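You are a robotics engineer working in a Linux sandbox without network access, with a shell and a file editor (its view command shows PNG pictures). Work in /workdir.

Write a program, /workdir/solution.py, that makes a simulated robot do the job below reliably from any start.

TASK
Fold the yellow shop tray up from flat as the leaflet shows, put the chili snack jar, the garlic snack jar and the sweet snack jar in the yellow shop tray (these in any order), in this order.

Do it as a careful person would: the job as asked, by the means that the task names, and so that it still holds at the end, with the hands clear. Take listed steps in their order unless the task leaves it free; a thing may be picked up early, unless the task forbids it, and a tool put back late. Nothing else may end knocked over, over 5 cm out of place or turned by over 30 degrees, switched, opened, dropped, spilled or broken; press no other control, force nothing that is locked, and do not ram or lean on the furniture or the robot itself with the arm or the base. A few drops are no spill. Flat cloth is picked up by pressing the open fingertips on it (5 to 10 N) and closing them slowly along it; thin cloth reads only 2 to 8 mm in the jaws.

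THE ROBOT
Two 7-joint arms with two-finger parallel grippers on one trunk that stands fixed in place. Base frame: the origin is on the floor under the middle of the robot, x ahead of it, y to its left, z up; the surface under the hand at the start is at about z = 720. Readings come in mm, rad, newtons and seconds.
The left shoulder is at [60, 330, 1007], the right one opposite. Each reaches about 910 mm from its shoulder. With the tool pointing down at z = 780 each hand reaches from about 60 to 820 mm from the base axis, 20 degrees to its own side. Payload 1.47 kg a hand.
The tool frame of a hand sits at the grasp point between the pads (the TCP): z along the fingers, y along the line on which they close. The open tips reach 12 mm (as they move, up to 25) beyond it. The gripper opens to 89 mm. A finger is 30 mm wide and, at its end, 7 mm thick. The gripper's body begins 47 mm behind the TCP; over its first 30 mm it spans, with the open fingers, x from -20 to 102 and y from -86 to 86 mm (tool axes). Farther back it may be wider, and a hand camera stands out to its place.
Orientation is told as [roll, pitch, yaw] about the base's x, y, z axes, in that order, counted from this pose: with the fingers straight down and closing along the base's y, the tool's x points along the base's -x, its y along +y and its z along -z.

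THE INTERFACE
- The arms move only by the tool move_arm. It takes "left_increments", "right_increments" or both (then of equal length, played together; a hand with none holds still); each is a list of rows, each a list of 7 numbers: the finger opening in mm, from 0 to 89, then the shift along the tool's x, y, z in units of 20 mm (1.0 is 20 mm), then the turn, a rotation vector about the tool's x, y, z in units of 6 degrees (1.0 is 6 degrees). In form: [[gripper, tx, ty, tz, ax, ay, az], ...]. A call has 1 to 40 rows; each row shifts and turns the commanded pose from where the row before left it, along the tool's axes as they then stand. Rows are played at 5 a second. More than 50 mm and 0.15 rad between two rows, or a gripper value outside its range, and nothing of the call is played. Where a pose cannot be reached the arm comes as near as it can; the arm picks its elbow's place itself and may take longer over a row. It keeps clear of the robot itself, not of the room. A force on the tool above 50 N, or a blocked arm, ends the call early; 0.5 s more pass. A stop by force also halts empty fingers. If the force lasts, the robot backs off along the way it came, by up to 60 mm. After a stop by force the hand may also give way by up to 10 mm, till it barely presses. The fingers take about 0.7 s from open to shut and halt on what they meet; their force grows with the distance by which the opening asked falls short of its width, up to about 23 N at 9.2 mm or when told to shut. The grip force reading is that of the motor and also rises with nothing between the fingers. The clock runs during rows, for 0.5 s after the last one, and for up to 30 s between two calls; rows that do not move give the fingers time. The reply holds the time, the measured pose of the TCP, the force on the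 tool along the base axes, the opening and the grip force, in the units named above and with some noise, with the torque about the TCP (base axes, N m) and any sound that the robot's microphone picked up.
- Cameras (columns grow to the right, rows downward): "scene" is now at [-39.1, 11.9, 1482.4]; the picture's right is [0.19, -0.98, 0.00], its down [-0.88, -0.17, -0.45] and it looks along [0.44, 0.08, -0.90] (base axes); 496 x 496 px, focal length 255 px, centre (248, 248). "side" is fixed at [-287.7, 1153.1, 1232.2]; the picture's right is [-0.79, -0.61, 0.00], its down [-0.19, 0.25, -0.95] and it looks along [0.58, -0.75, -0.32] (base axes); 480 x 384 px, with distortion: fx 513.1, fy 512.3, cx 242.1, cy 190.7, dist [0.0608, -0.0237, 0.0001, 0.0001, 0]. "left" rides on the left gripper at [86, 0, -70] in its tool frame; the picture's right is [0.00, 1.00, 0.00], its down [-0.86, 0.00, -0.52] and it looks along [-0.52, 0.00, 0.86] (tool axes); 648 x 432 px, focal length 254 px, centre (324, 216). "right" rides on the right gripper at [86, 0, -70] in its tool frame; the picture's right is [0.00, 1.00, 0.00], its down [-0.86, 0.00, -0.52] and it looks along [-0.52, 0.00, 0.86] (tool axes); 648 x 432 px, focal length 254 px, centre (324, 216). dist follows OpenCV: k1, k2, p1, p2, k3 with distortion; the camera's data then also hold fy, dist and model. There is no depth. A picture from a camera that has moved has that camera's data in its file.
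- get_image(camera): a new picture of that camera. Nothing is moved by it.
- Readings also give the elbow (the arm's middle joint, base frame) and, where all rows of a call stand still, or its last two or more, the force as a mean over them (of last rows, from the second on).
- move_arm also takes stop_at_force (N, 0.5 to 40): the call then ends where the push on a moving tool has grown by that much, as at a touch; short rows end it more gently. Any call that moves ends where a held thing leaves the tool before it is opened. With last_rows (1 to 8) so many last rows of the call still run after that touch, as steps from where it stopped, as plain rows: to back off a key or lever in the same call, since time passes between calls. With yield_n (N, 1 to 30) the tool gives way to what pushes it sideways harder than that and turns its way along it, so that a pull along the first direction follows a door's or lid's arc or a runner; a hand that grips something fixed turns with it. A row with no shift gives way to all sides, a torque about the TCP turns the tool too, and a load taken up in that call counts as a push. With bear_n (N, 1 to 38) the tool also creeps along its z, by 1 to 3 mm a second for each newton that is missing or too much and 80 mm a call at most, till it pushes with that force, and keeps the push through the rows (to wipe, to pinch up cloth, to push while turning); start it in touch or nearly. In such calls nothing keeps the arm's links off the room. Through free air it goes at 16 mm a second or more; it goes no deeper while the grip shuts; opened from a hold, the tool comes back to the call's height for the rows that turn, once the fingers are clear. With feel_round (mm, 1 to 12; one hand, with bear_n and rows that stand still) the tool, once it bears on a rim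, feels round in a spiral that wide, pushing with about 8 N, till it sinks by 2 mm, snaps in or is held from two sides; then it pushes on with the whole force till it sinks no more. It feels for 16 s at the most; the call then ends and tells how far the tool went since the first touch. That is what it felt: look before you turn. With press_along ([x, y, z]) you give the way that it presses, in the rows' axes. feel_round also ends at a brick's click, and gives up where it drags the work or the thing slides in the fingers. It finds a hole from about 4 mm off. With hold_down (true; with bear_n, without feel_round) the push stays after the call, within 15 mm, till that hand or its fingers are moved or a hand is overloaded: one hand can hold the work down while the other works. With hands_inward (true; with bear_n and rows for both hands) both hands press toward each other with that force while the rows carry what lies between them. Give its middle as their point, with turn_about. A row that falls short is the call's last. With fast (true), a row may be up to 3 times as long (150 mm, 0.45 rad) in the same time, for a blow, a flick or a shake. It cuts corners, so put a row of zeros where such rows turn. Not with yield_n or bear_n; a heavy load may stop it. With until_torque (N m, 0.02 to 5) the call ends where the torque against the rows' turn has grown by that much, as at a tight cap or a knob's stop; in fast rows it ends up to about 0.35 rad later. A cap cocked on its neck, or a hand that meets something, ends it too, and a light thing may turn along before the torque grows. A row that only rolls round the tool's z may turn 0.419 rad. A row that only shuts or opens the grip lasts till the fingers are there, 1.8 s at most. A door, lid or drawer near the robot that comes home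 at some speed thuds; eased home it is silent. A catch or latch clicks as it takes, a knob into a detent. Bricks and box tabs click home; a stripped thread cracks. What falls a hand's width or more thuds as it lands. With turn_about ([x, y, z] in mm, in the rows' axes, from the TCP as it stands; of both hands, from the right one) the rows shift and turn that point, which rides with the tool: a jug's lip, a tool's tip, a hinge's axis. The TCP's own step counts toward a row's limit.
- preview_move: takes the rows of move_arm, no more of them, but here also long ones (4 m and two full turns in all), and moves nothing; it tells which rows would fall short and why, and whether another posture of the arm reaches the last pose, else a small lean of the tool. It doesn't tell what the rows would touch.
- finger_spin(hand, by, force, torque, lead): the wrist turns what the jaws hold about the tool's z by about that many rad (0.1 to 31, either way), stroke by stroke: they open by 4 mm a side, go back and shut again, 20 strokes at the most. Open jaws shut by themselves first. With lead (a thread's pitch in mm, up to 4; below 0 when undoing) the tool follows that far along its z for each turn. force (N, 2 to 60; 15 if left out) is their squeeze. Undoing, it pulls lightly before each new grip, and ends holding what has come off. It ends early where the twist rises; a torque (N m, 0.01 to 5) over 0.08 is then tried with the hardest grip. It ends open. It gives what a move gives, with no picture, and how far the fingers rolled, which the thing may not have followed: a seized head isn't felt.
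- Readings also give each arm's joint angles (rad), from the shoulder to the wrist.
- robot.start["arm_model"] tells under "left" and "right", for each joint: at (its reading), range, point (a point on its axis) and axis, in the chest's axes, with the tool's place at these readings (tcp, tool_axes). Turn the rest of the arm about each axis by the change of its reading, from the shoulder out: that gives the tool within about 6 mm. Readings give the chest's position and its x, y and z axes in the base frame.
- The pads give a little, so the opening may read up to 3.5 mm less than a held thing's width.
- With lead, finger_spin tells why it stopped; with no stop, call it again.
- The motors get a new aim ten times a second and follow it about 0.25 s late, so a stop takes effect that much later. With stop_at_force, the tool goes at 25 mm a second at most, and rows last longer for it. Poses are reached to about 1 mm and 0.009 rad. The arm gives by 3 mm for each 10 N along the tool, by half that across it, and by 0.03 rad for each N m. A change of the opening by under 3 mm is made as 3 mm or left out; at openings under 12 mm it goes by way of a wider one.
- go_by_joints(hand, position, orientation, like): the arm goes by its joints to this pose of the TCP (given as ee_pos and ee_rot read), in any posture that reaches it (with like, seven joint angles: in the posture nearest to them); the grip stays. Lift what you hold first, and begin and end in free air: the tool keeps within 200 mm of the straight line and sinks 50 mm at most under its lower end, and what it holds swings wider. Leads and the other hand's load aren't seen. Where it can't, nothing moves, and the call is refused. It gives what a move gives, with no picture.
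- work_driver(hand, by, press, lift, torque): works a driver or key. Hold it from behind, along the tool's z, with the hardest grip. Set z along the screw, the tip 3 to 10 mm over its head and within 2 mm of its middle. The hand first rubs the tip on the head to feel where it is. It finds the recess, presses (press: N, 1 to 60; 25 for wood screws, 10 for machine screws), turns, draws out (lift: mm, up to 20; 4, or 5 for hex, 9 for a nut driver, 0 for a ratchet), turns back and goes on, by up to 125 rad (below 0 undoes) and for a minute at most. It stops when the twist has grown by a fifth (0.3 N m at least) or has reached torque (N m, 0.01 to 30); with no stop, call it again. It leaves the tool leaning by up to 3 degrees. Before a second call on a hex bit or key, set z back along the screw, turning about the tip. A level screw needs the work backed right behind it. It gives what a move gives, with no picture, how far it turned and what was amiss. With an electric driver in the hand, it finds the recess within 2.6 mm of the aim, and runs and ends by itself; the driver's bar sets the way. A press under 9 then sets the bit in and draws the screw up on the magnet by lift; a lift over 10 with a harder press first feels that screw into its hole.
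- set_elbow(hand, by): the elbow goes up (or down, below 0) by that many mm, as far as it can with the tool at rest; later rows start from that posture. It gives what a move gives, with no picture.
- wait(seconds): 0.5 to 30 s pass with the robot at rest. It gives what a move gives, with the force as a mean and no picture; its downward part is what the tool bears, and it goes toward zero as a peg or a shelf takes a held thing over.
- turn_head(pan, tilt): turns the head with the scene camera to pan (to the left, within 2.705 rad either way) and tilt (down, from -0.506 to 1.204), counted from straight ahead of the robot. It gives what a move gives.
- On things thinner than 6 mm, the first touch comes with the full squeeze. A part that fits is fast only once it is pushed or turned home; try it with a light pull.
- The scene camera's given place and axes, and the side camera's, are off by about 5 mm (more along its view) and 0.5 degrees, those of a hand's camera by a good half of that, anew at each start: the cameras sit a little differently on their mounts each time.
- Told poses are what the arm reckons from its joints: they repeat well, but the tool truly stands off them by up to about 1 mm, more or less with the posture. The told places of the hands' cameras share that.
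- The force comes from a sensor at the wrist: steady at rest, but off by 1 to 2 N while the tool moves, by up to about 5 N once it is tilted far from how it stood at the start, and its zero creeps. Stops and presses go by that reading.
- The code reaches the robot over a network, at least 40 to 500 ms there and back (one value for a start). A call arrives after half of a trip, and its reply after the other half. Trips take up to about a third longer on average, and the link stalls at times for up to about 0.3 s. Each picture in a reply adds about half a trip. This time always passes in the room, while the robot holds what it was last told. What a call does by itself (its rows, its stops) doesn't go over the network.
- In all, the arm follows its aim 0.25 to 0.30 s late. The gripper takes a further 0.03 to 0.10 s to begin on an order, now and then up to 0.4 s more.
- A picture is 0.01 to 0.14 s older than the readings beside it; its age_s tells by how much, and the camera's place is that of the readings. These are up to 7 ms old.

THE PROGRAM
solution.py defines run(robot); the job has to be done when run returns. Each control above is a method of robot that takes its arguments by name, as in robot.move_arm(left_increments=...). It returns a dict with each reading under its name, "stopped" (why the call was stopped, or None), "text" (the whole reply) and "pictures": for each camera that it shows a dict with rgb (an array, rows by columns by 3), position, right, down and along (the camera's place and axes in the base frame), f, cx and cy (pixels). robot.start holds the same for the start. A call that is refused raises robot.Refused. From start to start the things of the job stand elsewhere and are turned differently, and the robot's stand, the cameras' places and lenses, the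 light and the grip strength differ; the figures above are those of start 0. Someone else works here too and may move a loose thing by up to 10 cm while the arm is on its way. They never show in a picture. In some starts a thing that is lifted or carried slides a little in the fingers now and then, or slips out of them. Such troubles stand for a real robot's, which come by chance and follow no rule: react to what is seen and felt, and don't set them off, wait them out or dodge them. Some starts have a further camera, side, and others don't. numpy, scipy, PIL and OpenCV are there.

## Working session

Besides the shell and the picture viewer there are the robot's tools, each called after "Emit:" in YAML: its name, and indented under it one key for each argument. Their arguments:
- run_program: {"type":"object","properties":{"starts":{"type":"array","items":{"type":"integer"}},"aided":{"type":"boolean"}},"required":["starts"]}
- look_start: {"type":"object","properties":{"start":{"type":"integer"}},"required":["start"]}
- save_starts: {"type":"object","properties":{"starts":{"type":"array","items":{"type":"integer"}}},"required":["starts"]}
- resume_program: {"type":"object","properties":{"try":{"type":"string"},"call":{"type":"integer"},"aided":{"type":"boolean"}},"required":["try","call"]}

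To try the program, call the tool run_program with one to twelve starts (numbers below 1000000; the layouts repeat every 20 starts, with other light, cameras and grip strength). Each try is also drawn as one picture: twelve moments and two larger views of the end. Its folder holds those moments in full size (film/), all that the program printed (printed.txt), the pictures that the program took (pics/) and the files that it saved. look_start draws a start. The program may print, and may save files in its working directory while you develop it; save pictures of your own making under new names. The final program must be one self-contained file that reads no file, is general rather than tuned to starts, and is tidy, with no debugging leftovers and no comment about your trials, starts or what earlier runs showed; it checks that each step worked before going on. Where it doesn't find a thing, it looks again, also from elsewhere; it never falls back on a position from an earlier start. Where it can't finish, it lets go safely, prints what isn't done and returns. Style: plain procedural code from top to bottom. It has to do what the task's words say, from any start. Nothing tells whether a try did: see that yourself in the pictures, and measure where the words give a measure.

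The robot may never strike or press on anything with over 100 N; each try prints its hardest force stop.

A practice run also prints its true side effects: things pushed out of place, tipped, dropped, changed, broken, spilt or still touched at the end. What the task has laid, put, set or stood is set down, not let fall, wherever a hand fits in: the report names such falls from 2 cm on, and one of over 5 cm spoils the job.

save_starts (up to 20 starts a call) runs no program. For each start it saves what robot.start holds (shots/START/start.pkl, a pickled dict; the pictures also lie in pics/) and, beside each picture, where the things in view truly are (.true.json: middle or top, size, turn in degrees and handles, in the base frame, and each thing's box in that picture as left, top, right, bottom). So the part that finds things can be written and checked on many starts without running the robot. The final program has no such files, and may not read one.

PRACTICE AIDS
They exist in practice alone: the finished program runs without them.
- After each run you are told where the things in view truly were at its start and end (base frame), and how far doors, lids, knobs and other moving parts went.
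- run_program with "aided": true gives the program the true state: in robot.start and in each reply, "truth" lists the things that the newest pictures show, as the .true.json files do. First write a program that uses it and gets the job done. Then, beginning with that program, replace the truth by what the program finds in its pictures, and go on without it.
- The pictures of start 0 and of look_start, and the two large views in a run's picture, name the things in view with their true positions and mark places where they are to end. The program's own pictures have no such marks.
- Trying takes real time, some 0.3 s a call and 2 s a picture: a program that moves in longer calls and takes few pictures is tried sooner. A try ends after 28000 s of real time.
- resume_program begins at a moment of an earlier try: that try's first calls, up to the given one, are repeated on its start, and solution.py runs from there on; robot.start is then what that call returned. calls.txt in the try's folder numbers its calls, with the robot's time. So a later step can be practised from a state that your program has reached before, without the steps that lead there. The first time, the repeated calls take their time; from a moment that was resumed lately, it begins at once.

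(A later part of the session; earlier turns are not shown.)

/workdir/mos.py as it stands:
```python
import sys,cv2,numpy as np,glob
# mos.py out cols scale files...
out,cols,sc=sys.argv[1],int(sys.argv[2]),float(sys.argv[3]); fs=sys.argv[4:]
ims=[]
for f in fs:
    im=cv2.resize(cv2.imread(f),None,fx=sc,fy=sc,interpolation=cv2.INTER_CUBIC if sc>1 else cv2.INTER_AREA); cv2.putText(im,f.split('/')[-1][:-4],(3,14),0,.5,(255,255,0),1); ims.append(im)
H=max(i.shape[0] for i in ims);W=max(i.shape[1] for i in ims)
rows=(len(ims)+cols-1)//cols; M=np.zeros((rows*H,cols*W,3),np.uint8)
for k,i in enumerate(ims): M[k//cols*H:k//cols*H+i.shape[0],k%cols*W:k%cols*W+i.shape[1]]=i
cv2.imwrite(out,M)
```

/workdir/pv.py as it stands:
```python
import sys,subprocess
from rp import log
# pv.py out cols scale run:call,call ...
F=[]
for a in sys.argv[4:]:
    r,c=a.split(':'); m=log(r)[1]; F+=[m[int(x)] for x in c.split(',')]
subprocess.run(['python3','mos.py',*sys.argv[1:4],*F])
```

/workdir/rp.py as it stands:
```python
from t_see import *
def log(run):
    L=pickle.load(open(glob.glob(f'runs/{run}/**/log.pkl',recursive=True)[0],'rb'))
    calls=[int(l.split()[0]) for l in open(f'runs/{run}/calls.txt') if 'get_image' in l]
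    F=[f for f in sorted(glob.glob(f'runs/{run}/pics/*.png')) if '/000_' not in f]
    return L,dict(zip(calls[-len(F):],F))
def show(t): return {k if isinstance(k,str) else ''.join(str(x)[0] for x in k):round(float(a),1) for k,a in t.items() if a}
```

Emit:
run_program:
  starts: [1,3,4,5,10,13,17,18]
  aided: true

```text
start 1: the program ran to its end; ended at 275 s after 145 calls; force stops 0; side effects: none; picture: runs/041_start1/film.png
truly, at the start (base frame, mm): yellow shop tray middle [503.0, 183.0, 721.0], turned -84.0 degrees; chili snack jar middle [553.0, -129.0, 758.0], turned -83.0 degrees; yellow shop tray inside top [507.0, 183.0, 723.0], turned -84.0 degrees; garlic snack jar middle [466.0, -139.0, 758.0], turned -83.0 degrees; sweet snack jar middle [378.0, -150.0, 758.0], turned -83.0 degrees; jar board middle [466.0, -139.0, 726.0], turned -83.0 degrees; yellow shop tray right inner wall middle [522.0, -11.0, 721.0], turned to -0.0 degrees (shut 90.0, open 0.0); yellow shop tray right wall top middle [519.0, 19.0, 721.0], turned to -0.0 degrees (shut 90.0, open 0.0); yellow shop tray front wall middle [421.0, 175.0, 721.0], turned to -0.0 degrees (shut 90.0, open 0.0); yellow shop tray right front ear middle [435.0, 46.0, 721.0], turned to 0.0 degrees (shut 90.0, open 0.0); yellow shop tray left front ear middle [409.0, 304.0, 721.0], turned to -0.0 degrees (shut 90.0, open 0.0); yellow shop tray right outer wall middle [516.0, 48.0, 721.0], turned to 0.0 degrees (shut 90.0, open 0.0); yellow shop tray left outer wall middle [490.0, 317.0, 721.0], turned to 0.0 degrees (shut 90.0, open 0.0); yellow shop tray left wall top middle [487.0, 347.0, 721.0], turned to -0.0 degrees (shut 90.0, open 0.0); yellow shop tray back wall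 middle [586.0, 191.0, 721.0], turned to -0.0 degrees (shut 90.0, open 0.0); yellow shop tray left inner wall middle [485.0, 376.0, 721.0], turned to -0.0 degrees (shut 90.0, open 0.0)
truly, at the end (base frame, mm): yellow shop tray middle [503.0, 183.0, 721.0], turned -84.0 degrees; chili snack jar middle [511.0, 118.0, 757.0], turned -152.0 degrees; yellow shop tray inside top [507.0, 183.0, 723.0], turned -84.0 degrees; garlic snack jar middle [506.0, 185.0, 757.0], turned -151.0 degrees; sweet snack jar middle [501.0, 243.0, 757.0], turned -3.0 degrees; yellow shop tray left front ear middle [409.0, 304.0, 722.0], turned to 0.0 degrees (shut 90.0, open 0.0); dish cloth middle [381.0, -451.0, 723.0], its own corners [[444.0, -507.0, 721.0], [445.0, -500.0, 723.0], [442.0, -500.0, 724.0], [439.0, -505.0, 725.0]], 27% lying open; yellow shop tray left inner wall middle [485.0, 376.0, 722.0], turned to -0.0 degrees (shut 90.0, open 0.0); yellow shop tray left wall top middle [487.0, 347.0, 722.0], turned to -0.0 degrees (shut 90.0, open 0.0); yellow shop tray left outer wall middle [490.0, 317.0, 722.0], turned to 0.0 degrees (shut 90.0, open 0.0); food container middle [560.0, -440.0, 746.0], turned 94.0 degrees; yellow shop tray front wall middle [421.0, 175.0, 722.0], turned to 0.0 degrees (shut 90.0, open 0.0); yellow shop tray left back ear middle [572.0, 320.0, 722.0], turned to 0.0 degrees (shut 90.0, open 0.0); jar board middle [466.0, -139.0, 726.0], turned -83.0 degrees; yellow shop tray back wall middle [586.0, 191.0, 722.0], turned to 0.0 degrees (shut 90.0, open 0.0); yellow shop tray right front ear middle [435.0, 46.0, 722.0], turned to 0.0 degrees (shut 90.0, open 0.0)
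truly, parts that move: yellow shop tray right inner wall turns from 90 (shut) to 0 (open) degrees: -0 at the start, -0 to -0 on the way, -0 at the end; yellow shop tray right wall top turns from 90 (shut) to 0 (open) degrees: -0 at the start, -0 to -0 on the way, -0 at the end; yellow shop tray front wall turns from 90 (shut) to 0 (open) degrees: -0 at the start, -0 to -0 on the way, 0 at the end; yellow shop tray right front ear turns from 90 (shut) to 0 (open) degrees: 0 at the start, 0 to 0 on the way, 0 at the end; yellow shop tray left front ear turns from 90 (shut) to 0 (open) degrees: -0 at the start, -0 to -0 on the way, 0 at the end; yellow shop tray right outer wall turns from 90 (shut) to 0 (open) degrees: 0 at the start, 0 to 0 on the way, 0 at the end; yellow shop tray left outer wall turns from 90 (shut) to 0 (open) degrees: 0 at the start, 0 to 0 on the way, 0 at the end; yellow shop tray left wall top turns from 90 (shut) to 0 (open) degrees: -0 at the start, -0 to -0 on the way, -0 at the end
END 145 274.6 0

start 3: the program ran to its end; ended at 160 s after 80 calls; force stops 0; side effects: none; picture: runs/041_start3/film.png
truly, at the start (base frame, mm): yellow shop tray middle [545.0, 148.0, 721.0], turned -103.0 degrees; chili snack jar middle [602.0, -210.0, 758.0], turned -81.0 degrees; yellow shop tray inside top [549.0, 148.0, 723.0], turned -103.0 degrees; garlic snack jar middle [516.0, -224.0, 758.0], turned -81.0 degrees; sweet snack jar middle [429.0, -239.0, 758.0], turned -81.0 degrees; yellow shop tray left outer wall middle [575.0, 280.0, 721.0], turned to 0.0 degrees (shut 90.0, open 0.0); yellow shop tray left wall top middle [582.0, 309.0, 721.0], turned to -0.0 degrees (shut 90.0, open 0.0); yellow shop tray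 left back ear middle [654.0, 257.0, 721.0], turned to 0.0 degrees (shut 90.0, open 0.0); yellow shop tray left inner wall middle [588.0, 338.0, 721.0], turned to -0.0 degrees (shut 90.0, open 0.0); yellow shop tray left front ear middle [494.0, 293.0, 721.0], turned to -0.0 degrees (shut 90.0, open 0.0); yellow shop tray back wall middle [626.0, 130.0, 721.0], turned to -0.0 degrees (shut 90.0, open 0.0); yellow shop tray front wall middle [464.0, 167.0, 721.0], turned to -0.0 degrees (shut 90.0, open 0.0); yellow shop tray right outer wall middle [516.0, 17.0, 721.0], turned to 0.0 degrees (shut 90.0, open 0.0); jar board middle [516.0, -224.0, 726.0], turned -81.0 degrees; yellow shop tray right back ear middle [597.0, 4.0, 721.0], turned to -0.0 degrees (shut 90.0, open 0.0); wide bowl middle [862.0, 224.0, 761.0], turned 90.0 degrees
truly, at the end (base frame, mm): yellow shop tray middle [545.0, 148.0, 721.0], turned -103.0 degrees; chili snack jar middle [578.0, -310.0, 754.0], turned -80.0 degrees; yellow shop tray inside top [549.0, 148.0, 723.0], turned -103.0 degrees; garlic snack jar middle [491.0, -324.0, 754.0], turned -80.0 degrees; sweet snack jar middle [404.0, -339.0, 754.0], turned -80.0 degrees; jar board middle [516.0, -224.0, 726.0], turned -81.0 degrees; dish cloth middle [431.0, -501.0, 723.0], its own corners [[494.0, -557.0, 721.0], [495.0, -550.0, 723.0], [492.0, -550.0, 724.0], [489.0, -555.0, 725.0]], 27% lying open; yellow shop tray right inner wall middle [503.0, -41.0, 721.0], turned to -0.0 degrees (shut 90.0, open 0.0); yellow shop tray right wall top middle [509.0, -12.0, 721.0], turned to -0.0 degrees (shut 90.0, open 0.0); food container middle [610.0, -490.0, 746.0], turned 94.0 degrees; yellow shop tray right outer wall middle [516.0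, 17.0, 721.0], turned to 0.0 degrees (shut 90.0, open 0.0); yellow shop tray right front ear middle [437.0, 40.0, 721.0], turned to 0.0 degrees (shut 90.0, open 0.0); yellow shop tray right back ear middle [597.0, 4.0, 721.0], turned to -0.0 degrees (shut 90.0, open 0.0)
truly, parts that move: yellow shop tray left outer wall turns from 90 (shut) to 0 (open) degrees: 0 at the start, 0 to 0 on the way, 0 at the end; yellow shop tray left wall top turns from 90 (shut) to 0 (open) degrees: -0 at the start, -0 to -0 on the way, -0 at the end; yellow shop tray left back ear turns from 90 (shut) to 0 (open) degrees: 0 at the start, 0 to 0 on the way, 0 at the end; yellow shop tray left inner wall turns from 90 (shut) to 0 (open) degrees: -0 at the start, -0 to -0 on the way, -0 at the end; yellow shop tray left front ear turns from 90 (shut) to 0 (open) degrees: -0 at the start, -0 to -0 on the way, -0 at the end; yellow shop tray back wall turns from 90 (shut) to 0 (open) degrees: -0 at the start, -0 to -0 on the way, -0 at the end; yellow shop tray front wall turns from 90 (shut) to 0 (open) degrees: -0 at the start, -0 to -0 on the way, -0 at the end; yellow shop tray right outer wall turns from 90 (shut) to 0 (open) degrees: 0 at the start, 0 to 0 on the way, 0 at the end
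TROUBLE a place is out of reach, approached as far as the arm can: row 28 (row 28: the arm would meet the other arm; short by 19.0 mm
END 80 160.4 0

start 4: the program ran to its end; ended at 274 s after 137 calls; force stops 0; side effects: none; picture: runs/041_start4/film.png
truly, at the start (base frame, mm): yellow shop tray middle [543.0, 186.0, 721.0], turned -77.0 degrees; chili snack jar middle [603.0, -140.0, 758.0], turned -90.0 degrees; yellow shop tray inside top [547.0, 187.0, 723.0], turned -77.0 degrees; garlic snack jar middle [515.0, -140.0, 758.0], turned -90.0 degrees; sweet snack jar middle [427.0, -140.0, 758.0], turned -90.0 degrees; yellow shop tray front wall middle [462.0, 167.0, 721.0], turned to -0.0 degrees (shut 90.0, open 0.0); yellow shop tray left front ear middle [434.0, 293.0, 721.0], turned to -0.0 degrees (shut 90.0, open 0.0); yellow shop tray left outer wall middle [512.0, 317.0, 721.0], turned to 0.0 degrees (shut 90.0, open 0.0); yellow shop tray left wall top middle [505.0, 346.0, 721.0], turned to -0.0 degrees (shut 90.0, open 0.0); jar board middle [515.0, -140.0, 726.0], turned -90.0 degrees; yellow shop tray back wall middle [624.0, 205.0, 721.0], turned to -0.0 degrees (shut 90.0, open 0.0); yellow shop tray left inner wall middle [498.0, 375.0, 721.0], turned to -0.0 degrees (shut 90.0, open 0.0); yellow shop tray left back ear middle [593.0, 331.0, 721.0], turned to 0.0 degrees (shut 90.0, open 0.0); yellow shop tray right front ear middle [494.0, 41.0, 721.0], turned to 0.0 degrees (shut 90.0, open 0.0); yellow shop tray right outer wall middle [574.0, 54.0, 721.0], turned to 0.0 degrees (shut 90.0, open 0.0); yellow shop tray right wall top middle [581.0, 25.0, 721.0], turned to -0.0 degrees (shut 90.0, open 0.0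)
truly, at the end (base frame, mm): yellow shop tray middle [543.0, 186.0, 721.0], turned -77.0 degrees; chili snack jar middle [560.0, 123.0, 757.0], turned -152.0 degrees; yellow shop tray inside top [547.0, 187.0, 723.0], turned -77.0 degrees; garlic snack jar middle [545.0, 184.0, 757.0], turned -115.0 degrees; sweet snack jar middle [531.0, 245.0, 757.0], turned -2.0 degrees; yellow shop tray left front ear middle [434.0, 293.0, 722.0], turned to 0.0 degrees (shut 90.0, open 0.0); dish cloth middle [431.0, -451.0, 723.0], its own corners [[494.0, -507.0, 721.0], [495.0, -500.0, 723.0], [492.0, -500.0, 724.0], [489.0, -505.0, 725.0]], 27% lying open; yellow shop tray left inner wall middle [498.0, 375.0, 722.0], turned to -0.0 degrees (shut 90.0, open 0.0); yellow shop tray left wall top middle [505.0, 346.0, 722.0], turned to -0.0 degrees (shut 90.0, open 0.0); yellow shop tray left outer wall middle [512.0, 317.0, 722.0], turned to 0.0 degrees (shut 90.0, open 0.0); yellow shop tray front wall middle [462.0, 167.0, 722.0], turned to 0.0 degrees (shut 90.0, open 0.0); yellow shop tray left back ear middle [593.0, 331.0, 722.0], turned to 0.0 degrees (shut 90.0, open 0.0); food container middle [610.0, -440.0, 746.0], turned 94.0 degrees; jar board middle [515.0, -140.0, 726.0], turned -90.0 degrees; yellow shop tray back wall middle [624.0, 205.0, 722.0], turned to 0.0 degrees (shut 90.0, open 0.0); yellow shop tray right front ear middle [494.0, 41.0, 722.0], turned to 0.0 degrees (shut 90.0, open 0.0)
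truly, parts that move: yellow shop tray front wall turns from 90 (shut) to 0 (open) degrees: -0 at the start, -0 to -0 on the way, 0 at the end; yellow shop tray left front ear turns from 90 (shut) to 0 (open) degrees: -0 at the start, -0 to -0 on the way, 0 at the end; yellow shop tray left outer wall turns from 90 (shut) to 0 (open) degrees: 0 at the start, 0 to 0 on the way, 0 at the end; yellow shop tray left wall top turns from 90 (shut) to 0 (open) degrees: -0 at the start, -0 to -0 on the way, -0 at the end; yellow shop tray back wall turns from 90 (shut) to 0 (open) degrees: -0 at the start, -0 to -0 on the way, 0 at the end; yellow shop tray left inner wall turns from 90 (shut) to 0 (open) degrees: -0 at the start, -0 to -0 on the way, -0 at the end; yellow shop tray left back ear turns from 90 (shut) to 0 (open) degrees: 0 at the start, 0 to 0 on the way, 0 at the end; yellow shop tray right front ear turns from 90 (shut) to 0 (open) degrees: 0 at the start, 0 to 0 on the way, 0 at the end
END 137 273.4 0

start 5: the program ran to its end; ended at 245 s after 112 calls; force stops 0; side effects: none; picture: runs/041_start5/film.png
truly, at the start (base frame, mm): yellow shop tray middle [481.0, 245.0, 721.0], turned -99.0 degrees; chili snack jar middle [552.0, -106.0, 758.0], turned -90.0 degrees; yellow shop tray inside top [485.0, 245.0, 723.0], turned -99.0 degrees; garlic snack jar middle [464.0, -106.0, 758.0], turned -90.0 degrees; sweet snack jar middle [376.0, -107.0, 758.0], turned -90.0 degrees; jar board middle [464.0, -106.0, 726.0], turned -90.0 degrees; yellow shop tray front wall middle [399.0, 258.0, 721.0], turned to -0.0 degrees (shut 90.0, open 0.0); yellow shop tray right outer wall middle [460.0, 112.0, 721.0], turned to 0.0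 degrees (shut 90.0, open 0.0); yellow shop tray back wall middle [564.0, 232.0, 721.0], turned to -0.0 degrees (shut 90.0, open 0.0); yellow shop tray right front ear middle [380.0, 130.0, 721.0], turned to 0.0 degrees (shut 90.0, open 0.0); yellow shop tray right inner wall middle [451.0, 54.0, 721.0], turned to -0.0 degrees (shut 90.0, open 0.0); yellow shop tray right wall top middle [455.0, 82.0, 721.0], turned to -0.0 degrees (shut 90.0, open 0.0); yellow shop tray right back ear middle [542.0, 104.0, 721.0], turned to -0.0 degrees (shut 90.0, open 0.0); yellow shop tray left outer wall middle [503.0, 379.0, 721.0], turned to 0.0 degrees (shut 90.0, open 0.0); yellow shop tray left front ear middle [421.0, 386.0, 721.0], turned to -0.0 degrees (shut 90.0, open 0.0); yellow shop tray left back ear middle [583.0, 360.0, 721.0], turned to 0.0 degrees (shut 90.0, open 0.0)
truly, at the end (base frame, mm): yellow shop tray middle [481.0, 245.0, 721.0], turned -99.0 degrees; chili snack jar middle [527.0, -206.0, 754.0], turned -90.0 degrees; yellow shop tray inside top [485.0, 245.0, 723.0], turned -99.0 degrees; garlic snack jar middle [440.0, -207.0, 754.0], turned -90.0 degrees; sweet snack jar middle [489.0, 308.0, 757.0], turned -24.0 degrees; dish cloth middle [381.0, -401.0, 723.0], its own corners [[444.0, -457.0, 721.0], [445.0, -450.0, 723.0], [442.0, -450.0, 724.0], [439.0, -455.0, 725.0]], 27% lying open; yellow shop tray left front ear middle [421.0, 386.0, 722.0], turned to 0.0 degrees (shut 90.0, open 0.0); yellow shop tray front wall middle [399.0, 258.0, 722.0], turned to 0.0 degrees (shut 90.0, open 0.0); yellow shop tray left outer wall middle [503.0, 379.0, 722.0], turned to 0.0 degrees (shut 90.0, open 0.0); yellow shop tray left wall top middle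 [508.0, 408.0, 722.0], turned to -0.0 degrees (shut 90.0, open 0.0); yellow shop tray left inner wall middle [512.0, 437.0, 722.0], turned to -0.0 degrees (shut 90.0, open 0.0); food container middle [560.0, -390.0, 746.0], turned 94.0 degrees; yellow shop tray left back ear middle [583.0, 360.0, 722.0], turned to 0.0 degrees (shut 90.0, open 0.0); yellow shop tray right front ear middle [380.0, 130.0, 722.0], turned to 0.0 degrees (shut 90.0, open 0.0); yellow shop tray back wall middle [564.0, 232.0, 722.0], turned to 0.0 degrees (shut 90.0, open 0.0); yellow shop tray right outer wall middle [460.0, 112.0, 722.0], turned to 0.0 degrees (shut 90.0, open 0.0)
truly, parts that move: yellow shop tray front wall turns from 90 (shut) to 0 (open) degrees: -0 at the start, -0 to -0 on the way, 0 at the end; yellow shop tray right outer wall turns from 90 (shut) to 0 (open) degrees: 0 at the start, 0 to 0 on the way, 0 at the end; yellow shop tray back wall turns from 90 (shut) to 0 (open) degrees: -0 at the start, -0 to -0 on the way, 0 at the end; yellow shop tray right front ear turns from 90 (shut) to 0 (open) degrees: 0 at the start, 0 to 0 on the way, 0 at the end; yellow shop tray right inner wall turns from 90 (shut) to 0 (open) degrees: -0 at the start, -0 to -0 on the way, -0 at the end; yellow shop tray right wall top turns from 90 (shut) to 0 (open) degrees: -0 at the start, -0 to -0 on the way, -0 at the end; yellow shop tray right back ear turns from 90 (shut) to 0 (open) degrees: -0 at the start, -0 to -0 on the way, 0 at the end; yellow shop tray left outer wall turns from 90 (shut) to 0 (open) degrees: 0 at the start, 0 to 0 on the way, 0 at the end
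TROUBLE the garlic jar is not to be seen standing
END 112 244.5 0

start 10: the program ran to its end; ended at 186 s after 85 calls; force stops 0; side effects: none; picture: runs/041_start10/film.png
truly, at the start (base frame, mm): yellow shop tray middle [530.0, 193.0, 721.0], turned -100.0 degrees; chili snack jar middle [607.0, -143.0, 758.0], turned -85.0 degrees; yellow shop tray inside top [534.0, 192.0, 723.0], turned -100.0 degrees; garlic snack jar middle [519.0, -152.0, 758.0], turned -85.0 degrees; sweet snack jar middle [432.0, -160.0, 758.0], turned -85.0 degrees; yellow shop tray front wall middle [448.0, 207.0, 721.0], turned to -0.0 degrees (shut 90.0, open 0.0); yellow shop tray left front ear middle [471.0, 334.0, 721.0], turned to -0.0 degrees (shut 90.0, open 0.0); yellow shop tray left outer wall middle [553.0, 326.0, 721.0], turned to 0.0 degrees (shut 90.0, open 0.0); yellow shop tray back wall middle [612.0, 178.0, 721.0], turned to -0.0 degrees (shut 90.0, open 0.0); yellow shop tray left wall top middle [558.0, 355.0, 721.0], turned to -0.0 degrees (shut 90.0, open 0.0); yellow shop tray right front ear middle [427.0, 79.0, 721.0], turned to 0.0 degrees (shut 90.0, open 0.0); yellow shop tray left back ear middle [632.0, 306.0, 721.0], turned to 0.0 degrees (shut 90.0, open 0.0); yellow shop tray left inner wall middle [563.0, 384.0, 721.0], turned to -0.0 degrees (shut 90.0, open 0.0); yellow shop tray right outer wall middle [507.0, 59.0, 721.0], turned to 0.0 degrees (shut 90.0, open 0.0); yellow shop tray right wall top middle [502.0, 30.0, 721.0], turned to -0.0 degrees (shut 90.0, open 0.0); yellow shop tray right back ear middle [588.0, 51.0, 721.0], turned to -0.0 degrees (shut 90.0, open 0.0)
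truly, at the end (base frame, mm): yellow shop tray middle [530.0, 193.0, 721.0], turned -100.0 degrees; chili snack jar middle [582.0, -243.0, 754.0], turned -85.0 degrees; yellow shop tray inside top [534.0, 192.0, 723.0], turned -100.0 degrees; garlic snack jar middle [495.0, -250.0, 754.0], turned -84.0 degrees; sweet snack jar middle [406.0, -260.0, 754.0], turned -85.0 degrees; jar board middle [519.0, -152.0, 726.0], turned -85.0 degrees; dish cloth middle [431.0, -451.0, 723.0], its own corners [[494.0, -507.0, 721.0], [495.0, -500.0, 723.0], [492.0, -500.0, 724.0], [489.0, -505.0, 725.0]], 27% lying open; yellow shop tray right inner wall middle [497.0, 1.0, 721.0], turned to -0.0 degrees (shut 90.0, open 0.0); food container middle [610.0, -440.0, 746.0], turned 94.0 degrees; yellow shop tray right wall top middle [502.0, 30.0, 721.0], turned to -0.0 degrees (shut 90.0, open 0.0); yellow shop tray right outer wall middle [507.0, 59.0, 721.0], turned to 0.0 degrees (shut 90.0, open 0.0); yellow shop tray right front ear middle [427.0, 79.0, 721.0], turned to 0.0 degrees (shut 90.0, open 0.0); yellow shop tray right back ear middle [588.0, 51.0, 721.0], turned to -0.0 degrees (shut 90.0, open 0.0)
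truly, parts that move: yellow shop tray front wall turns from 90 (shut) to 0 (open) degrees: -0 at the start, -0 to -0 on the way, -0 at the end; yellow shop tray left front ear turns from 90 (shut) to 0 (open) degrees: -0 at the start, -0 to -0 on the way, -0 at the end; yellow shop tray left outer wall turns from 90 (shut) to 0 (open) degrees: 0 at the start, 0 to 0 on the way, 0 at the end; yellow shop tray back wall turns from 90 (shut) to 0 (open) degrees: -0 at the start, -0 to -0 on the way, -0 at the end; yellow shop tray left wall top turns from 90 (shut) to 0 (open) degrees: -0 at the start, -0 to -0 on the way, -0 at the end; yellow shop tray right front ear turns from 90 (shut) to 0 (open) degrees: 0 at the start, 0 to 0 on the way, 0 at the end; yellow shop tray left back ear turns from 90 (shut) to 0 (open) degrees: 0 at the start, 0 to 0 on the way, 0 at the end; yellow shop tray left inner wall turns from 90 (shut) to 0 (open) degrees: -0 at the start, -0 to -0 on the way, -0 at the end
TROUBLE a place is out of reach, approached as far as the arm can: row 1 (row 1: the arm would meet the other arm; short by 14.0 mm
END 85 186.1 0

start 13: the program ran to its end; ended at 129 s after 68 calls; force stops 0; side effects: none; picture: runs/041_start13/film.png
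truly, at the start (base frame, mm): yellow shop tray middle [491.0, 167.0, 721.0], turned -110.0 degrees; chili snack jar middle [607.0, -154.0, 758.0], turned -95.0 degrees; yellow shop tray inside top [495.0, 165.0, 723.0], turned -110.0 degrees; garlic snack jar middle [519.0, -147.0, 758.0], turned -95.0 degrees; sweet snack jar middle [431.0, -140.0, 758.0], turned -95.0 degrees; yellow shop tray front wall middle [413.0, 196.0, 721.0], turned to -0.0 degrees (shut 90.0, open 0.0); yellow shop tray left outer wall middle [538.0, 293.0, 721.0], turned to 0.0 degrees (shut 90.0, open 0.0); yellow shop tray left front ear middle [460.0, 317.0, 721.0], turned to -0.0 degrees (shut 90.0, open 0.0); yellow shop tray back wall middle [569.0, 138.0, 721.0], turned to -0.0 degrees (shut 90.0, open 0.0); yellow shop tray left wall top middle [548.0, 321.0, 721.0], turned to -0.0 degrees (shut 90.0, open 0.0); yellow shop tray left back ear middle [613.0, 260.0, 721.0], turned to 0.0 degrees (shut 90.0, open 0.0); jar board middle [519.0, -147.0, 726.0], turned -95.0 degrees; yellow shop tray left inner wall middle [559.0, 349.0, 721.0], turned to -0.0 degrees (shut 90.0, open 0.0); yellow shop tray right outer wall middle [444.0, 40.0, 721.0], turned to 0.0 degrees (shut 90.0, open 0.0); yellow shop tray right front ear middle [369.0, 74.0, 721.0], turned to 0.0 degrees (shut 90.0, open 0.0); yellow shop tray right back ear middle [522.0, 17.0, 721.0], turned to -0.0 degrees (shut 90.0, open 0.0)
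truly, at the end (base frame, mm): yellow shop tray middle [491.0, 167.0, 721.0], turned -110.0 degrees; chili snack jar middle [581.0, -254.0, 754.0], turned -95.0 degrees; yellow shop tray inside top [495.0, 165.0, 723.0], turned -110.0 degrees; garlic snack jar middle [495.0, -246.0, 754.0], turned -95.0 degrees; sweet snack jar middle [431.0, -140.0, 758.0], turned -95.0 degrees; yellow shop tray left front ear middle [460.0, 317.0, 721.0], turned to -0.0 degrees (shut 90.0, open 0.0); dish cloth middle [431.0, -451.0, 723.0], its own corners [[494.0, -507.0, 721.0], [495.0, -500.0, 723.0], [492.0, -500.0, 724.0], [489.0, -505.0, 725.0]], 27% lying open; yellow shop tray front wall middle [413.0, 196.0, 721.0], turned to -0.0 degrees (shut 90.0, open 0.0); yellow shop tray left outer wall middle [538.0, 293.0, 721.0], turned to 0.0 degrees (shut 90.0, open 0.0); yellow shop tray left wall top middle [548.0, 321.0, 721.0], turned to -0.0 degrees (shut 90.0, open 0.0); yellow shop tray left inner wall middle [559.0, 349.0, 721.0], turned to -0.0 degrees (shut 90.0, open 0.0); food container middle [610.0, -440.0, 746.0], turned 94.0 degrees; jar board middle [519.0, -147.0, 726.0], turned -95.0 degrees; yellow shop tray left back ear middle [613.0, 260.0, 721.0], turned to 0.0 degrees (shut 90.0, open 0.0); yellow shop tray right front ear middle [369.0, 74.0, 721.0], turned to 0.0 degrees (shut 90.0, open 0.0); yellow shop tray back wall middle [569.0, 138.0, 721.0], turned to -0.0 degrees (shut 90.0, open 0.0)
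truly, parts that move: yellow shop tray front wall turns from 90 (shut) to 0 (open) degrees: -0 at the start, -0 to -0 on the way, -0 at the end; yellow shop tray left outer wall turns from 90 (shut) to 0 (open) degrees: 0 at the start, 0 to 0 on the way, 0 at the end; yellow shop tray left front ear turns from 90 (shut) to 0 (open) degrees: -0 at the start, -0 to -0 on the way, -0 at the end; yellow shop tray back wall turns from 90 (shut) to 0 (open) degrees: -0 at the start, -0 to -0 on the way, -0 at the end; yellow shop tray left wall top turns from 90 (shut) to 0 (open) degrees: -0 at the start, -0 to -0 on the way, -0 at the end; yellow shop tray left back ear turns from 90 (shut) to 0 (open) degrees: 0 at the start, 0 to 0 on the way, 0 at the end; yellow shop tray left inner wall turns from 90 (shut) to 0 (open) degrees: -0 at the start, -0 to -0 on the way, -0 at the end; yellow shop tray right outer wall turns from 90 (shut) to 0 (open) degrees: 0 at the start, 0 to 0 on the way, 0 at the end
TROUBLE the garlic jar is not to be seen standing
END 68 128.8 0

start 17: the program ran to its end; ended at 254 s after 115 calls; force stops 0; side effects: none; picture: runs/041_start17/film.png
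truly, at the start (base frame, mm): yellow shop tray middle [554.0, 185.0, 721.0], turned -86.0 degrees; chili snack jar middle [603.0, -137.0, 758.0], turned -87.0 degrees; yellow shop tray inside top [558.0, 186.0, 723.0], turned -86.0 degrees; garlic snack jar middle [515.0, -141.0, 758.0], turned -87.0 degrees; sweet snack jar middle [427.0, -145.0, 758.0], turned -87.0 degrees; yellow shop tray back wall middle [637.0, 191.0, 721.0], turned to -0.0 degrees (shut 90.0, open 0.0); yellow shop tray left outer wall middle [546.0, 320.0, 721.0], turned to 0.0 degrees (shut 90.0, open 0.0); yellow shop tray front wall middle [471.0, 180.0, 721.0], turned to -0.0 degrees (shut 90.0, open 0.0); yellow shop tray left back ear middle [628.0, 320.0, 721.0], turned to 0.0 degrees (shut 90.0, open 0.0); yellow shop tray left wall top middle [544.0, 350.0, 721.0], turned to -0.0 degrees (shut 90.0, open 0.0); yellow shop tray left front ear middle [465.0, 310.0, 721.0], turned to -0.0 degrees (shut 90.0, open 0.0); yellow shop tray left inner wall middle [542.0, 379.0, 721.0], turned to -0.0 degrees (shut 90.0, open 0.0); yellow shop tray right outer wall middle [563.0, 51.0, 721.0], turned to 0.0 degrees (shut 90.0, open 0.0); yellow shop tray right back ear middle [644.0, 61.0, 721.0], turned to -0.0 degrees (shut 90.0, open 0.0); jar board middle [515.0, -141.0, 726.0], turned -87.0 degrees; yellow shop tray right front ear middle [481.0, 51.0, 721.0], turned to 0.0 degrees (shut 90.0, open 0.0)
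truly, at the end (base frame, mm): yellow shop tray middle [554.0, 185.0, 721.0], turned -86.0 degrees; chili snack jar middle [578.0, -234.0, 754.0], turned -87.0 degrees; yellow shop tray inside top [558.0, 186.0, 723.0], turned -86.0 degrees; garlic snack jar middle [491.0, -238.0, 754.0], turned -87.0 degrees; sweet snack jar middle [553.0, 250.0, 757.0], turned -8.0 degrees; dish cloth middle [431.0, -451.0, 723.0], its own corners [[494.0, -507.0, 721.0], [495.0, -500.0, 723.0], [492.0, -500.0, 724.0], [489.0, -505.0, 725.0]], 27% lying open; yellow shop tray left front ear middle [465.0, 310.0, 722.0], turned to 0.0 degrees (shut 90.0, open 0.0); yellow shop tray left inner wall middle [542.0, 379.0, 722.0], turned to -0.0 degrees (shut 90.0, open 0.0); yellow shop tray left wall top middle [544.0, 350.0, 722.0], turned to -0.0 degrees (shut 90.0, open 0.0); yellow shop tray left outer wall middle [546.0, 320.0, 722.0], turned to 0.0 degrees (shut 90.0, open 0.0); yellow shop tray front wall middle [471.0, 180.0, 722.0], turned to 0.0 degrees (shut 90.0, open 0.0); food container middle [610.0, -440.0, 746.0], turned 94.0 degrees; yellow shop tray left back ear middle [628.0, 320.0, 722.0], turned to 0.0 degrees (shut 90.0, open 0.0); jar board middle [515.0, -141.0, 726.0], turned -87.0 degrees; yellow shop tray back wall middle [637.0, 191.0, 722.0], turned to 0.0 degrees (shut 90.0, open 0.0); yellow shop tray right front ear middle [481.0, 51.0, 722.0], turned to 0.0 degrees (shut 90.0, open 0.0)
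truly, parts that move: yellow shop tray back wall turns from 90 (shut) to 0 (open) degrees: -0 at the start, -0 to -0 on the way, 0 at the end; yellow shop tray left outer wall turns from 90 (shut) to 0 (open) degrees: 0 at the start, 0 to 0 on the way, 0 at the end; yellow shop tray front wall turns from 90 (shut) to 0 (open) degrees: -0 at the start, -0 to -0 on the way, 0 at the end; yellow shop tray left back ear turns from 90 (shut) to 0 (open) degrees: 0 at the start, 0 to 0 on the way, 0 at the end; yellow shop tray left wall top turns from 90 (shut) to 0 (open) degrees: -0 at the start, -0 to -0 on the way, -0 at the end; yellow shop tray left front ear turns from 90 (shut) to 0 (open) degrees: -0 at the start, -0 to -0 on the way, 0 at the end; yellow shop tray left inner wall turns from 90 (shut) to 0 (open) degrees: -0 at the start, -0 to -0 on the way, -0 at the end; yellow shop tray right outer wall turns from 90 (shut) to 0 (open) degrees: 0 at the start, 0 to 0 on the way, 0 at the end
TROUBLE the garlic jar is not to be seen standing
END 115 252.9 0

start 18: the program ran to its end; ended at 319 s after 167 calls; force stops 0; side effects: none; picture: runs/041_start18/film.png
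truly, at the start (base frame, mm): yellow shop tray middle [449.0, 115.0, 721.0], turned -120.0 degrees; chili snack jar middle [505.0, -214.0, 758.0], turned -90.0 degrees; yellow shop tray inside top [452.0, 113.0, 723.0], turned -120.0 degrees; garlic snack jar middle [417.0, -214.0, 758.0], turned -90.0 degrees; sweet snack jar middle [329.0, -214.0, 758.0], turned -90.0 degrees; yellow shop tray left back ear middle [584.0, 187.0, 721.0], turned to 0.0 degrees (shut 90.0, open 0.0); yellow shop tray left outer wall middle [516.0, 232.0, 721.0], turned to 0.0 degrees (shut 90.0, open 0.0); yellow shop tray left wall top middle [531.0, 258.0, 721.0], turned to -0.0 degrees (shut 90.0, open 0.0); yellow shop tray back wall middle [521.0, 74.0, 721.0], turned to -0.0 degrees (shut 90.0, open 0.0); yellow shop tray left inner wall middle [546.0, 284.0, 721.0], turned to -0.0 degrees (shut 90.0, open 0.0); jar board middle [417.0, -214.0, 726.0], turned -90.0 degrees; yellow shop tray left front ear middle [443.0, 269.0, 721.0], turned to -0.0 degrees (shut 90.0, open 0.0); wide bowl middle [762.0, 223.0, 761.0], turned 90.0 degrees; yellow shop tray front wall middle [377.0, 157.0, 721.0], turned to -0.0 degrees (shut 90.0, open 0.0); pastry wrapper middle [762.0, 215.0, 730.0], its own corners [[791.0, 204.0, 732.0], [775.0, 240.0, 728.0], [736.0, 228.0, 726.0], [753.0, 184.0, 730.0]], 100% lying open; pastry wrapper middle [766.0, 203.0, 729.0], its own corners [[794.0, 186.0, 735.0], [787.0, 225.0, 728.0], [738.0, 219.0, 725.0], [742.0, 182.0, 729.0]], 100% lying open
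truly, at the end (base frame, mm): yellow shop tray middle [449.0, 115.0, 721.0], turned -120.0 degrees; chili snack jar middle [477.0, 160.0, 757.0], turned 165.0 degrees; yellow shop tray inside top [452.0, 113.0, 723.0], turned -120.0 degrees; garlic snack jar middle [423.0, 63.0, 757.0], turned 164.0 degrees; sweet snack jar middle [451.0, 113.0, 757.0], turned 164.0 degrees; yellow shop tray left front ear middle [443.0, 269.0, 722.0], turned to 0.0 degrees (shut 90.0, open 0.0); dish cloth middle [331.0, -501.0, 723.0], its own corners [[394.0, -557.0, 721.0], [395.0, -550.0, 723.0], [392.0, -550.0, 724.0], [389.0, -555.0, 725.0]], 27% lying open; jar board middle [417.0, -214.0, 726.0], turned -90.0 degrees; food container middle [510.0, -490.0, 746.0], turned 94.0 degrees; yellow shop tray left wall top middle [531.0, 258.0, 722.0], turned to -0.0 degrees (shut 90.0, open 0.0); yellow shop tray left inner wall middle [546.0, 284.0, 722.0], turned to -0.0 degrees (shut 90.0, open 0.0); yellow shop tray left outer wall middle [516.0, 232.0, 722.0], turned to 0.0 degrees (shut 90.0, open 0.0); yellow shop tray front wall middle [377.0, 157.0, 722.0], turned to 0.0 degrees (shut 90.0, open 0.0); yellow shop tray left back ear middle [584.0, 187.0, 722.0], turned to 0.0 degrees (shut 90.0, open 0.0); pastry brush middle [545.0, 640.0, 726.0], turned -94.0 degrees; yellow shop tray right inner wall middle [352.0, -53.0, 722.0], turned to -0.0 degrees (shut 90.0, open 0.0)
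truly, parts that move: yellow shop tray left back ear turns from 90 (shut) to 0 (open) degrees: 0 at the start, 0 to 0 on the way, 0 at the end; yellow shop tray left outer wall turns from 90 (shut) to 0 (open) degrees: 0 at the start, 0 to 0 on the way, 0 at the end; yellow shop tray left wall top turns from 90 (shut) to 0 (open) degrees: -0 at the start, -0 to -0 on the way, -0 at the end; yellow shop tray back wall turns from 90 (shut) to 0 (open) degrees: -0 at the start, -0 to -0 on the way, 0 at the end; yellow shop tray left inner wall turns from 90 (shut) to 0 (open) degrees: -0 at the start, -0 to -0 on the way, -0 at the end; yellow shop tray left front ear turns from 90 (shut) to 0 (open) degrees: -0 at the start, -0 to -0 on the way, 0 at the end; yellow shop tray front wall turns from 90 (shut) to 0 (open) degrees: -0 at the start, -0 to -0 on the way, 0 at the end; yellow shop tray right inner wall turns from 90 (shut) to 0 (open) degrees: -0 at the start, -0 to -0 on the way, -0 at the end
END 167 318.2 0
```

```bash
cd /workdir; for s in 1 3 4 5 10 13 17 18; do echo == $s; grep "^LID" runs/041_start$s/trace.txt | awk '{printf "%s:%s%s=%s%s ", $2, substr($3,1,1), substr($4,1,1), $5, ($6=="None"?"!":"")}'; echo; grep "^NOTE\|SLIP\|slipped" runs/041_start$s/trace.txt | cut -c1-230; grep "touch_down" runs/041_start$s/trace.txt | sed 's/.*touch_down . \[//; s/\].*//' | awk '{printf "%s ", $3}'; echo; grep "^FIT.*stand_jar" runs/041_start$s/trace.txt | sed 's/fill.*after_fit//' | tr '\n' ' '; echo; done; tail -9 runs/041_start3/trace.txt | cut -c1-200;  tail -12 runs/041_start10/trace.txt | cut -c1-200
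```

```text
== 1
4:sc=3.4 4:sg=4.9 4:ss=2.8 20:sc=3.4 20:sg=4.7 20:ss=2.8 22:rc=2.0 33:rc=1.3! 37:sc=3.5 39:rg=1.5! 43:sg=3.9 54:rg=0.8! 58:sg=4.5 60:rs=4.0 71:rs=2.8 75:sc=3.4 75:sg=5.4 75:ss=4.9 77:ls=2.2 90:ls=5.7 93:rg=0.4! 97:sg=2.6 99:rg=0.0! 103:sg=4.4 105:rg=0.6! 109:sg=5.3 122:rg=2.6 124:rc=1.8 137:rc=3.2 145:sc=3.1 145:sg=4.0 145:ss=4.1 
52. 29.8 52.9 30.8 51.2 29. 46.7 37.3 48.2 36.3 45.9 37.2 
FIT 84  l 0.92 [503.6 183.3 -84.5] err [ 0.2  0.7 -0.1]  FIT 116  r 0.92 [503.5 182.4 -84.5] err [ 0.1 -0.2 -0.1]  FIT 131  r 0.92 [503.7 182.3 -84.5] err [ 0.3 -0.4 -0.1]  
== 3
4:sc=3.5 4:sg=5.8 4:ss=3.6 20:sc=4.4 20:sg=5.7 20:ss=3.3 22:rc=1.0! 26:sc=4.3 37:rc=1.5! 41:sc=3.6 43:rg=0.7! 47:sg=4.9 58:rg=0.2! 62:sg=3.7 64:rs=4.0 75:rs=3.6 79:sc=3.6 79:sg=6.7 79:ss=5.4 
NOTE 80 fill_tray>place_jar>over_jar ['left hand out of reach, approached as far as the arm can: row 28 (row 28: the arm would meet the other arm; short by 19.0 mm and 0.035 rad)']
52.5 29.9 53.3 30.7 52.1 29.7 

== 4
4:sc=3.9 4:sg=4.8 4:ss=3.3 20:sc=4.0 20:sg=4.2 20:ss=3.9 22:rc=1.7 33:rc=1.2! 37:sc=3.0 39:rg=1.1! 43:sg=3.7 54:rg=0.3! 58:sg=3.2 60:rs=7.0 71:rs=2.5 75:sc=3.4 75:sg=6.8 75:ss=5.1 77:ls=2.9 90:ls=3.6 92:lg=1.6! 96:sg=2.1 109:lg=4.1 112:rc=1.3! 116:sc=3.2 129:rc=3.0 137:sc=2.6 137:sg=3.0 137:ss=4.9 
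51.4 28.8 52.2 30.1 52.6 30.2 48.4 35.4 47.4 36. 47.7 37.4 
FIT 84  l 0.91 [542.6 184.5 -76.6] err [-0.4 -1.3  0.1]  FIT 103  l 0.91 [542.5 184.6 -76.6] err [-0.5 -1.2  0.1]  FIT 123  r 0.92 [543.2 185.4 -76.5] err [ 0.2 -0.5  0.2]  
== 5
4:sc=4.2 4:sg=4.7 4:ss=3.1 20:sc=3.9 20:sg=4.8 20:ss=3.1 22:rc=1.3! 26:sc=3.9 37:rc=1.3! 41:sc=3.7 43:rg=1.3! 47:sg=4.2 58:rg=0.5! 62:sg=1.2! 65:sg=1.2! 68:sg=1.7 70:rs=3.7 81:rs=2.4 85:sc=3.4 85:sg=2.1 85:ss=4.9 87:ls=2.5 100:ls=4.2 102:lg=0.7! 106:sg=1.3! 109:sg=1.1! 112:sg=1.5! 
52.1 30.1 53.2 30.8 50.7 28.8 48. 36.1 
FIT 94  l 0.92 [480.  244.4 -99. ] err [-1.4 -0.6  0.3]  
== 10
4:sc=4.4 4:sg=4.9 4:ss=2.8 20:sc=4.9 20:sg=4.9 20:ss=2.8 22:rc=1.3! 26:sc=4.8 37:rc=0.7! 41:sc=3.6 43:rg=1.4! 47:sg=4.1 58:rg=0.2! 62:sg=5.1 64:rs=5.0 75:rs=3.5 79:sc=3.7 79:sg=6.1 79:ss=5.2 82:ls=2.5 
NOTE 80 fill_tray>place_jar>over_jar ['left hand out of reach, approached as far as the arm can: row 27 (row 27: the arm would meet the other arm; short by 7.0 mm and 0.035 rad)']
NOTE 81 fill_tray>place_jar>over_jar ['left hand out of reach, approached as far as the arm can: row 1 (row 1: the arm would meet the other arm; short by 8.0 mm and 0.035 rad)']
NOTE 83 fill_tray>place_jar>take_jar>over_jar ['left hand out of reach, approached as far as the arm can: row 1 (row 1: the arm would meet the other arm; short by 5.0 mm and 0.017 rad)']
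NOTE 84 fill_tray>place_jar>take_jar>over_jar ['left hand out of reach, approached as far as the arm can: row 1 (row 1: the arm would meet the other arm; short by 9.0 mm and 0.017 rad)']
NOTE 85 fill_tray>place_jar>take_jar>over_jar ['left hand out of reach, approached as far as the arm can: row 1 (row 1: the arm would meet the other arm; short by 14.0 mm and 0.035 rad)']
52.1 29.8 52.5 30.6 52.3 29.5 

== 13
4:sc=4.2 4:sg=4.4 4:ss=2.6 20:sc=4.9 20:sg=4.4 20:ss=2.6 22:rc=1.3! 26:sc=4.9 37:rc=0.7! 41:sc=1.6 43:rg=0.8! 47:sg=3.7 58:rg=0.0! 62:sg=1.2! 65:sg=1.1! 68:sg=1.3! 
51.2 29.3 53. 30.4 

== 17
4:sc=3.6 4:sg=4.7 4:ss=3.0 20:sc=4.1 20:sg=4.7 20:ss=2.9 22:rc=1.3! 26:sc=4.1 37:rc=1.1! 41:sc=3.6 43:rg=1.3! 47:sg=4.0 58:rg=0.4! 62:sg=1.3! 65:sg=1.2! 68:sg=3.6 70:rs=5.1 81:rs=0.0! 85:ss=5.1 88:sc=3.6 88:sg=0.9! 88:ss=5.2 90:ls=2.5 103:ls=4.9 105:lg=0.8! 109:sg=1.2! 112:sg=1.1! 115:sg=1.2! 
52.5 29. 52.6 29.7 50.8 28.9 45. 36.9 
FIT 97  l 0.92 [554.5 185.5 -86.5] err [0.1 0.3 0.1]  
== 18
4:sc=3.9 4:sg=5.4 4:ss=3.4 20:sc=3.9 20:sg=5.3 20:ss=3.4 22:rc=1.5! 26:sc=3.9 37:rc=1.3! 41:sc=3.7 43:rg=1.5! 47:sg=4.6 58:rg=0.3! 62:sg=6.7 64:rs=3.9 75:rs=3.0 79:sc=3.8 79:sg=6.6 79:ss=5.8 81:rc=1.1! 85:sc=3.5 87:rc=1.6 100:rc=4.0 102:rs=3.1 115:rs=3.1 117:rg=0.6! 121:sg=6.5 134:rg=2.5 142:sc=4.1 142:sg=5.0 142:ss=3.9 144:lc=3.8 146:ls=3.8 159:ls=4.2 167:sc=3.7 167:sg=5.0 167:ss=3.9 
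51.2 30.2 53. 30.7 51.4 29.8 48. 36.9 46.7 36.6 46.6 36.1 47.4 33.1 
FIT 94  r 0.91 [ 448.7  113.2 -120.2] err [-0.3 -2.2 -0.1]  FIT 109  r 0.91 [ 448.8  113.7 -120.2] err [-0.2 -1.7 -0.1]  FIT 128  r 0.91 [ 448.8  113.4 -120.2] err [-0.2 -2.  -0.1]  FIT 153  l 0.91 [ 448.7  113.6 -120.1] err [-0.3 -1.8 -0.1]  
   m 76 151.5 fill_tray>overview>park r [537.8 -56.6 250.4] F[ 0.4  0.2 -0.1] g66 s-5 
LID 79 scene chili 3.6 [ 573.9 -306.1  791. ] [578.0, -310.0, 754.0]
LID 79 scene garlic 6.7 [ 489.4 -319.1  791. ] [491.0, -324.0, 754.0]
LID 79 scene sweet 5.4 [ 401.9 -333.8  791. ] [404.0, -339.0, 754.0]
STEP 79 153.8 place_jar ('sweet', -59)
   m 80 160.4 fill_tray>place_jar>over_jar l [-437.9   48.2  128.9] F[-0.3 -0.3 -0.1] g80 s-45 CLOSE -2
NOTE 80 fill_tray>place_jar>over_jar ['left hand out of reach, approached as far as the arm can: row 28 (row 28: the arm would meet the other arm; short by 19.0 mm and 0.035 rad)']
TROUBLE a place is out of reach, approached as far as the arm can: row 28 (row 28: the arm would meet the other arm; short by 19.0 mm
END 80 160.4 0
NOTE 80 fill_tray>place_jar>over_jar ['left hand out of reach, approached as far as the arm can: row 27 (row 27: the arm would meet the other arm; short by 7.0 mm and 0.035 rad)']
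   m 81 182.3 fill_tray>place_jar>over_jar l [-455.8   47.   120.5] F[-0.1  0.2  0.5] g80 s-34 CLOSE -4
NOTE 81 fill_tray>place_jar>over_jar ['left hand out of reach, approached as far as the arm can: row 1 (row 1: the arm would meet the other arm; short by 8.0 mm and 0.035 rad)']
LID 82 left sweet 2.5 [ 403.9 -262.1  791. ] [406.0, -260.0, 754.0]
   m 83 183.9 fill_tray>place_jar>take_jar>over_jar l [-455.8   47.   120.5] F[-0.1  0.3  0.4] g80 s-34 CLOSE -4
NOTE 83 fill_tray>place_jar>take_jar>over_jar ['left hand out of reach, approached as far as the arm can: row 1 (row 1: the arm would meet the other arm; short by 5.0 mm and 0.017 rad)']
   m 84 185.0 fill_tray>place_jar>take_jar>over_jar l [-455.8   47.   120.5] F[-0.   0.1  0.4] g80 s-34 CLOSE -4
NOTE 84 fill_tray>place_jar>take_jar>over_jar ['left hand out of reach, approached as far as the arm can: row 1 (row 1: the arm would meet the other arm; short by 9.0 mm and 0.017 rad)']
   m 85 186.1 fill_tray>place_jar>take_jar>over_jar l [-455.8   47.   120.5] F[-0.   0.1  0.5] g80 s-34 CLOSE -4
NOTE 85 fill_tray>place_jar>take_jar>over_jar ['left hand out of reach, approached as far as the arm can: row 1 (row 1: the arm would meet the other arm; short by 14.0 mm and 0.035 rad)']
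TROUBLE a place is out of reach, approached as far as the arm can: row 1 (row 1: the arm would meet the other arm; short by 14.0 mm
END 85 186.1 0
```

```bash
cd /workdir && python3 pv.py v/a.png 3 0.75 041_start1:39,54,93 041_start13:22,37,58 041_start17:81,105 041_start3:43 041_start13:62 041_start17:109 041_start5:106
```

```text
(no output)
```

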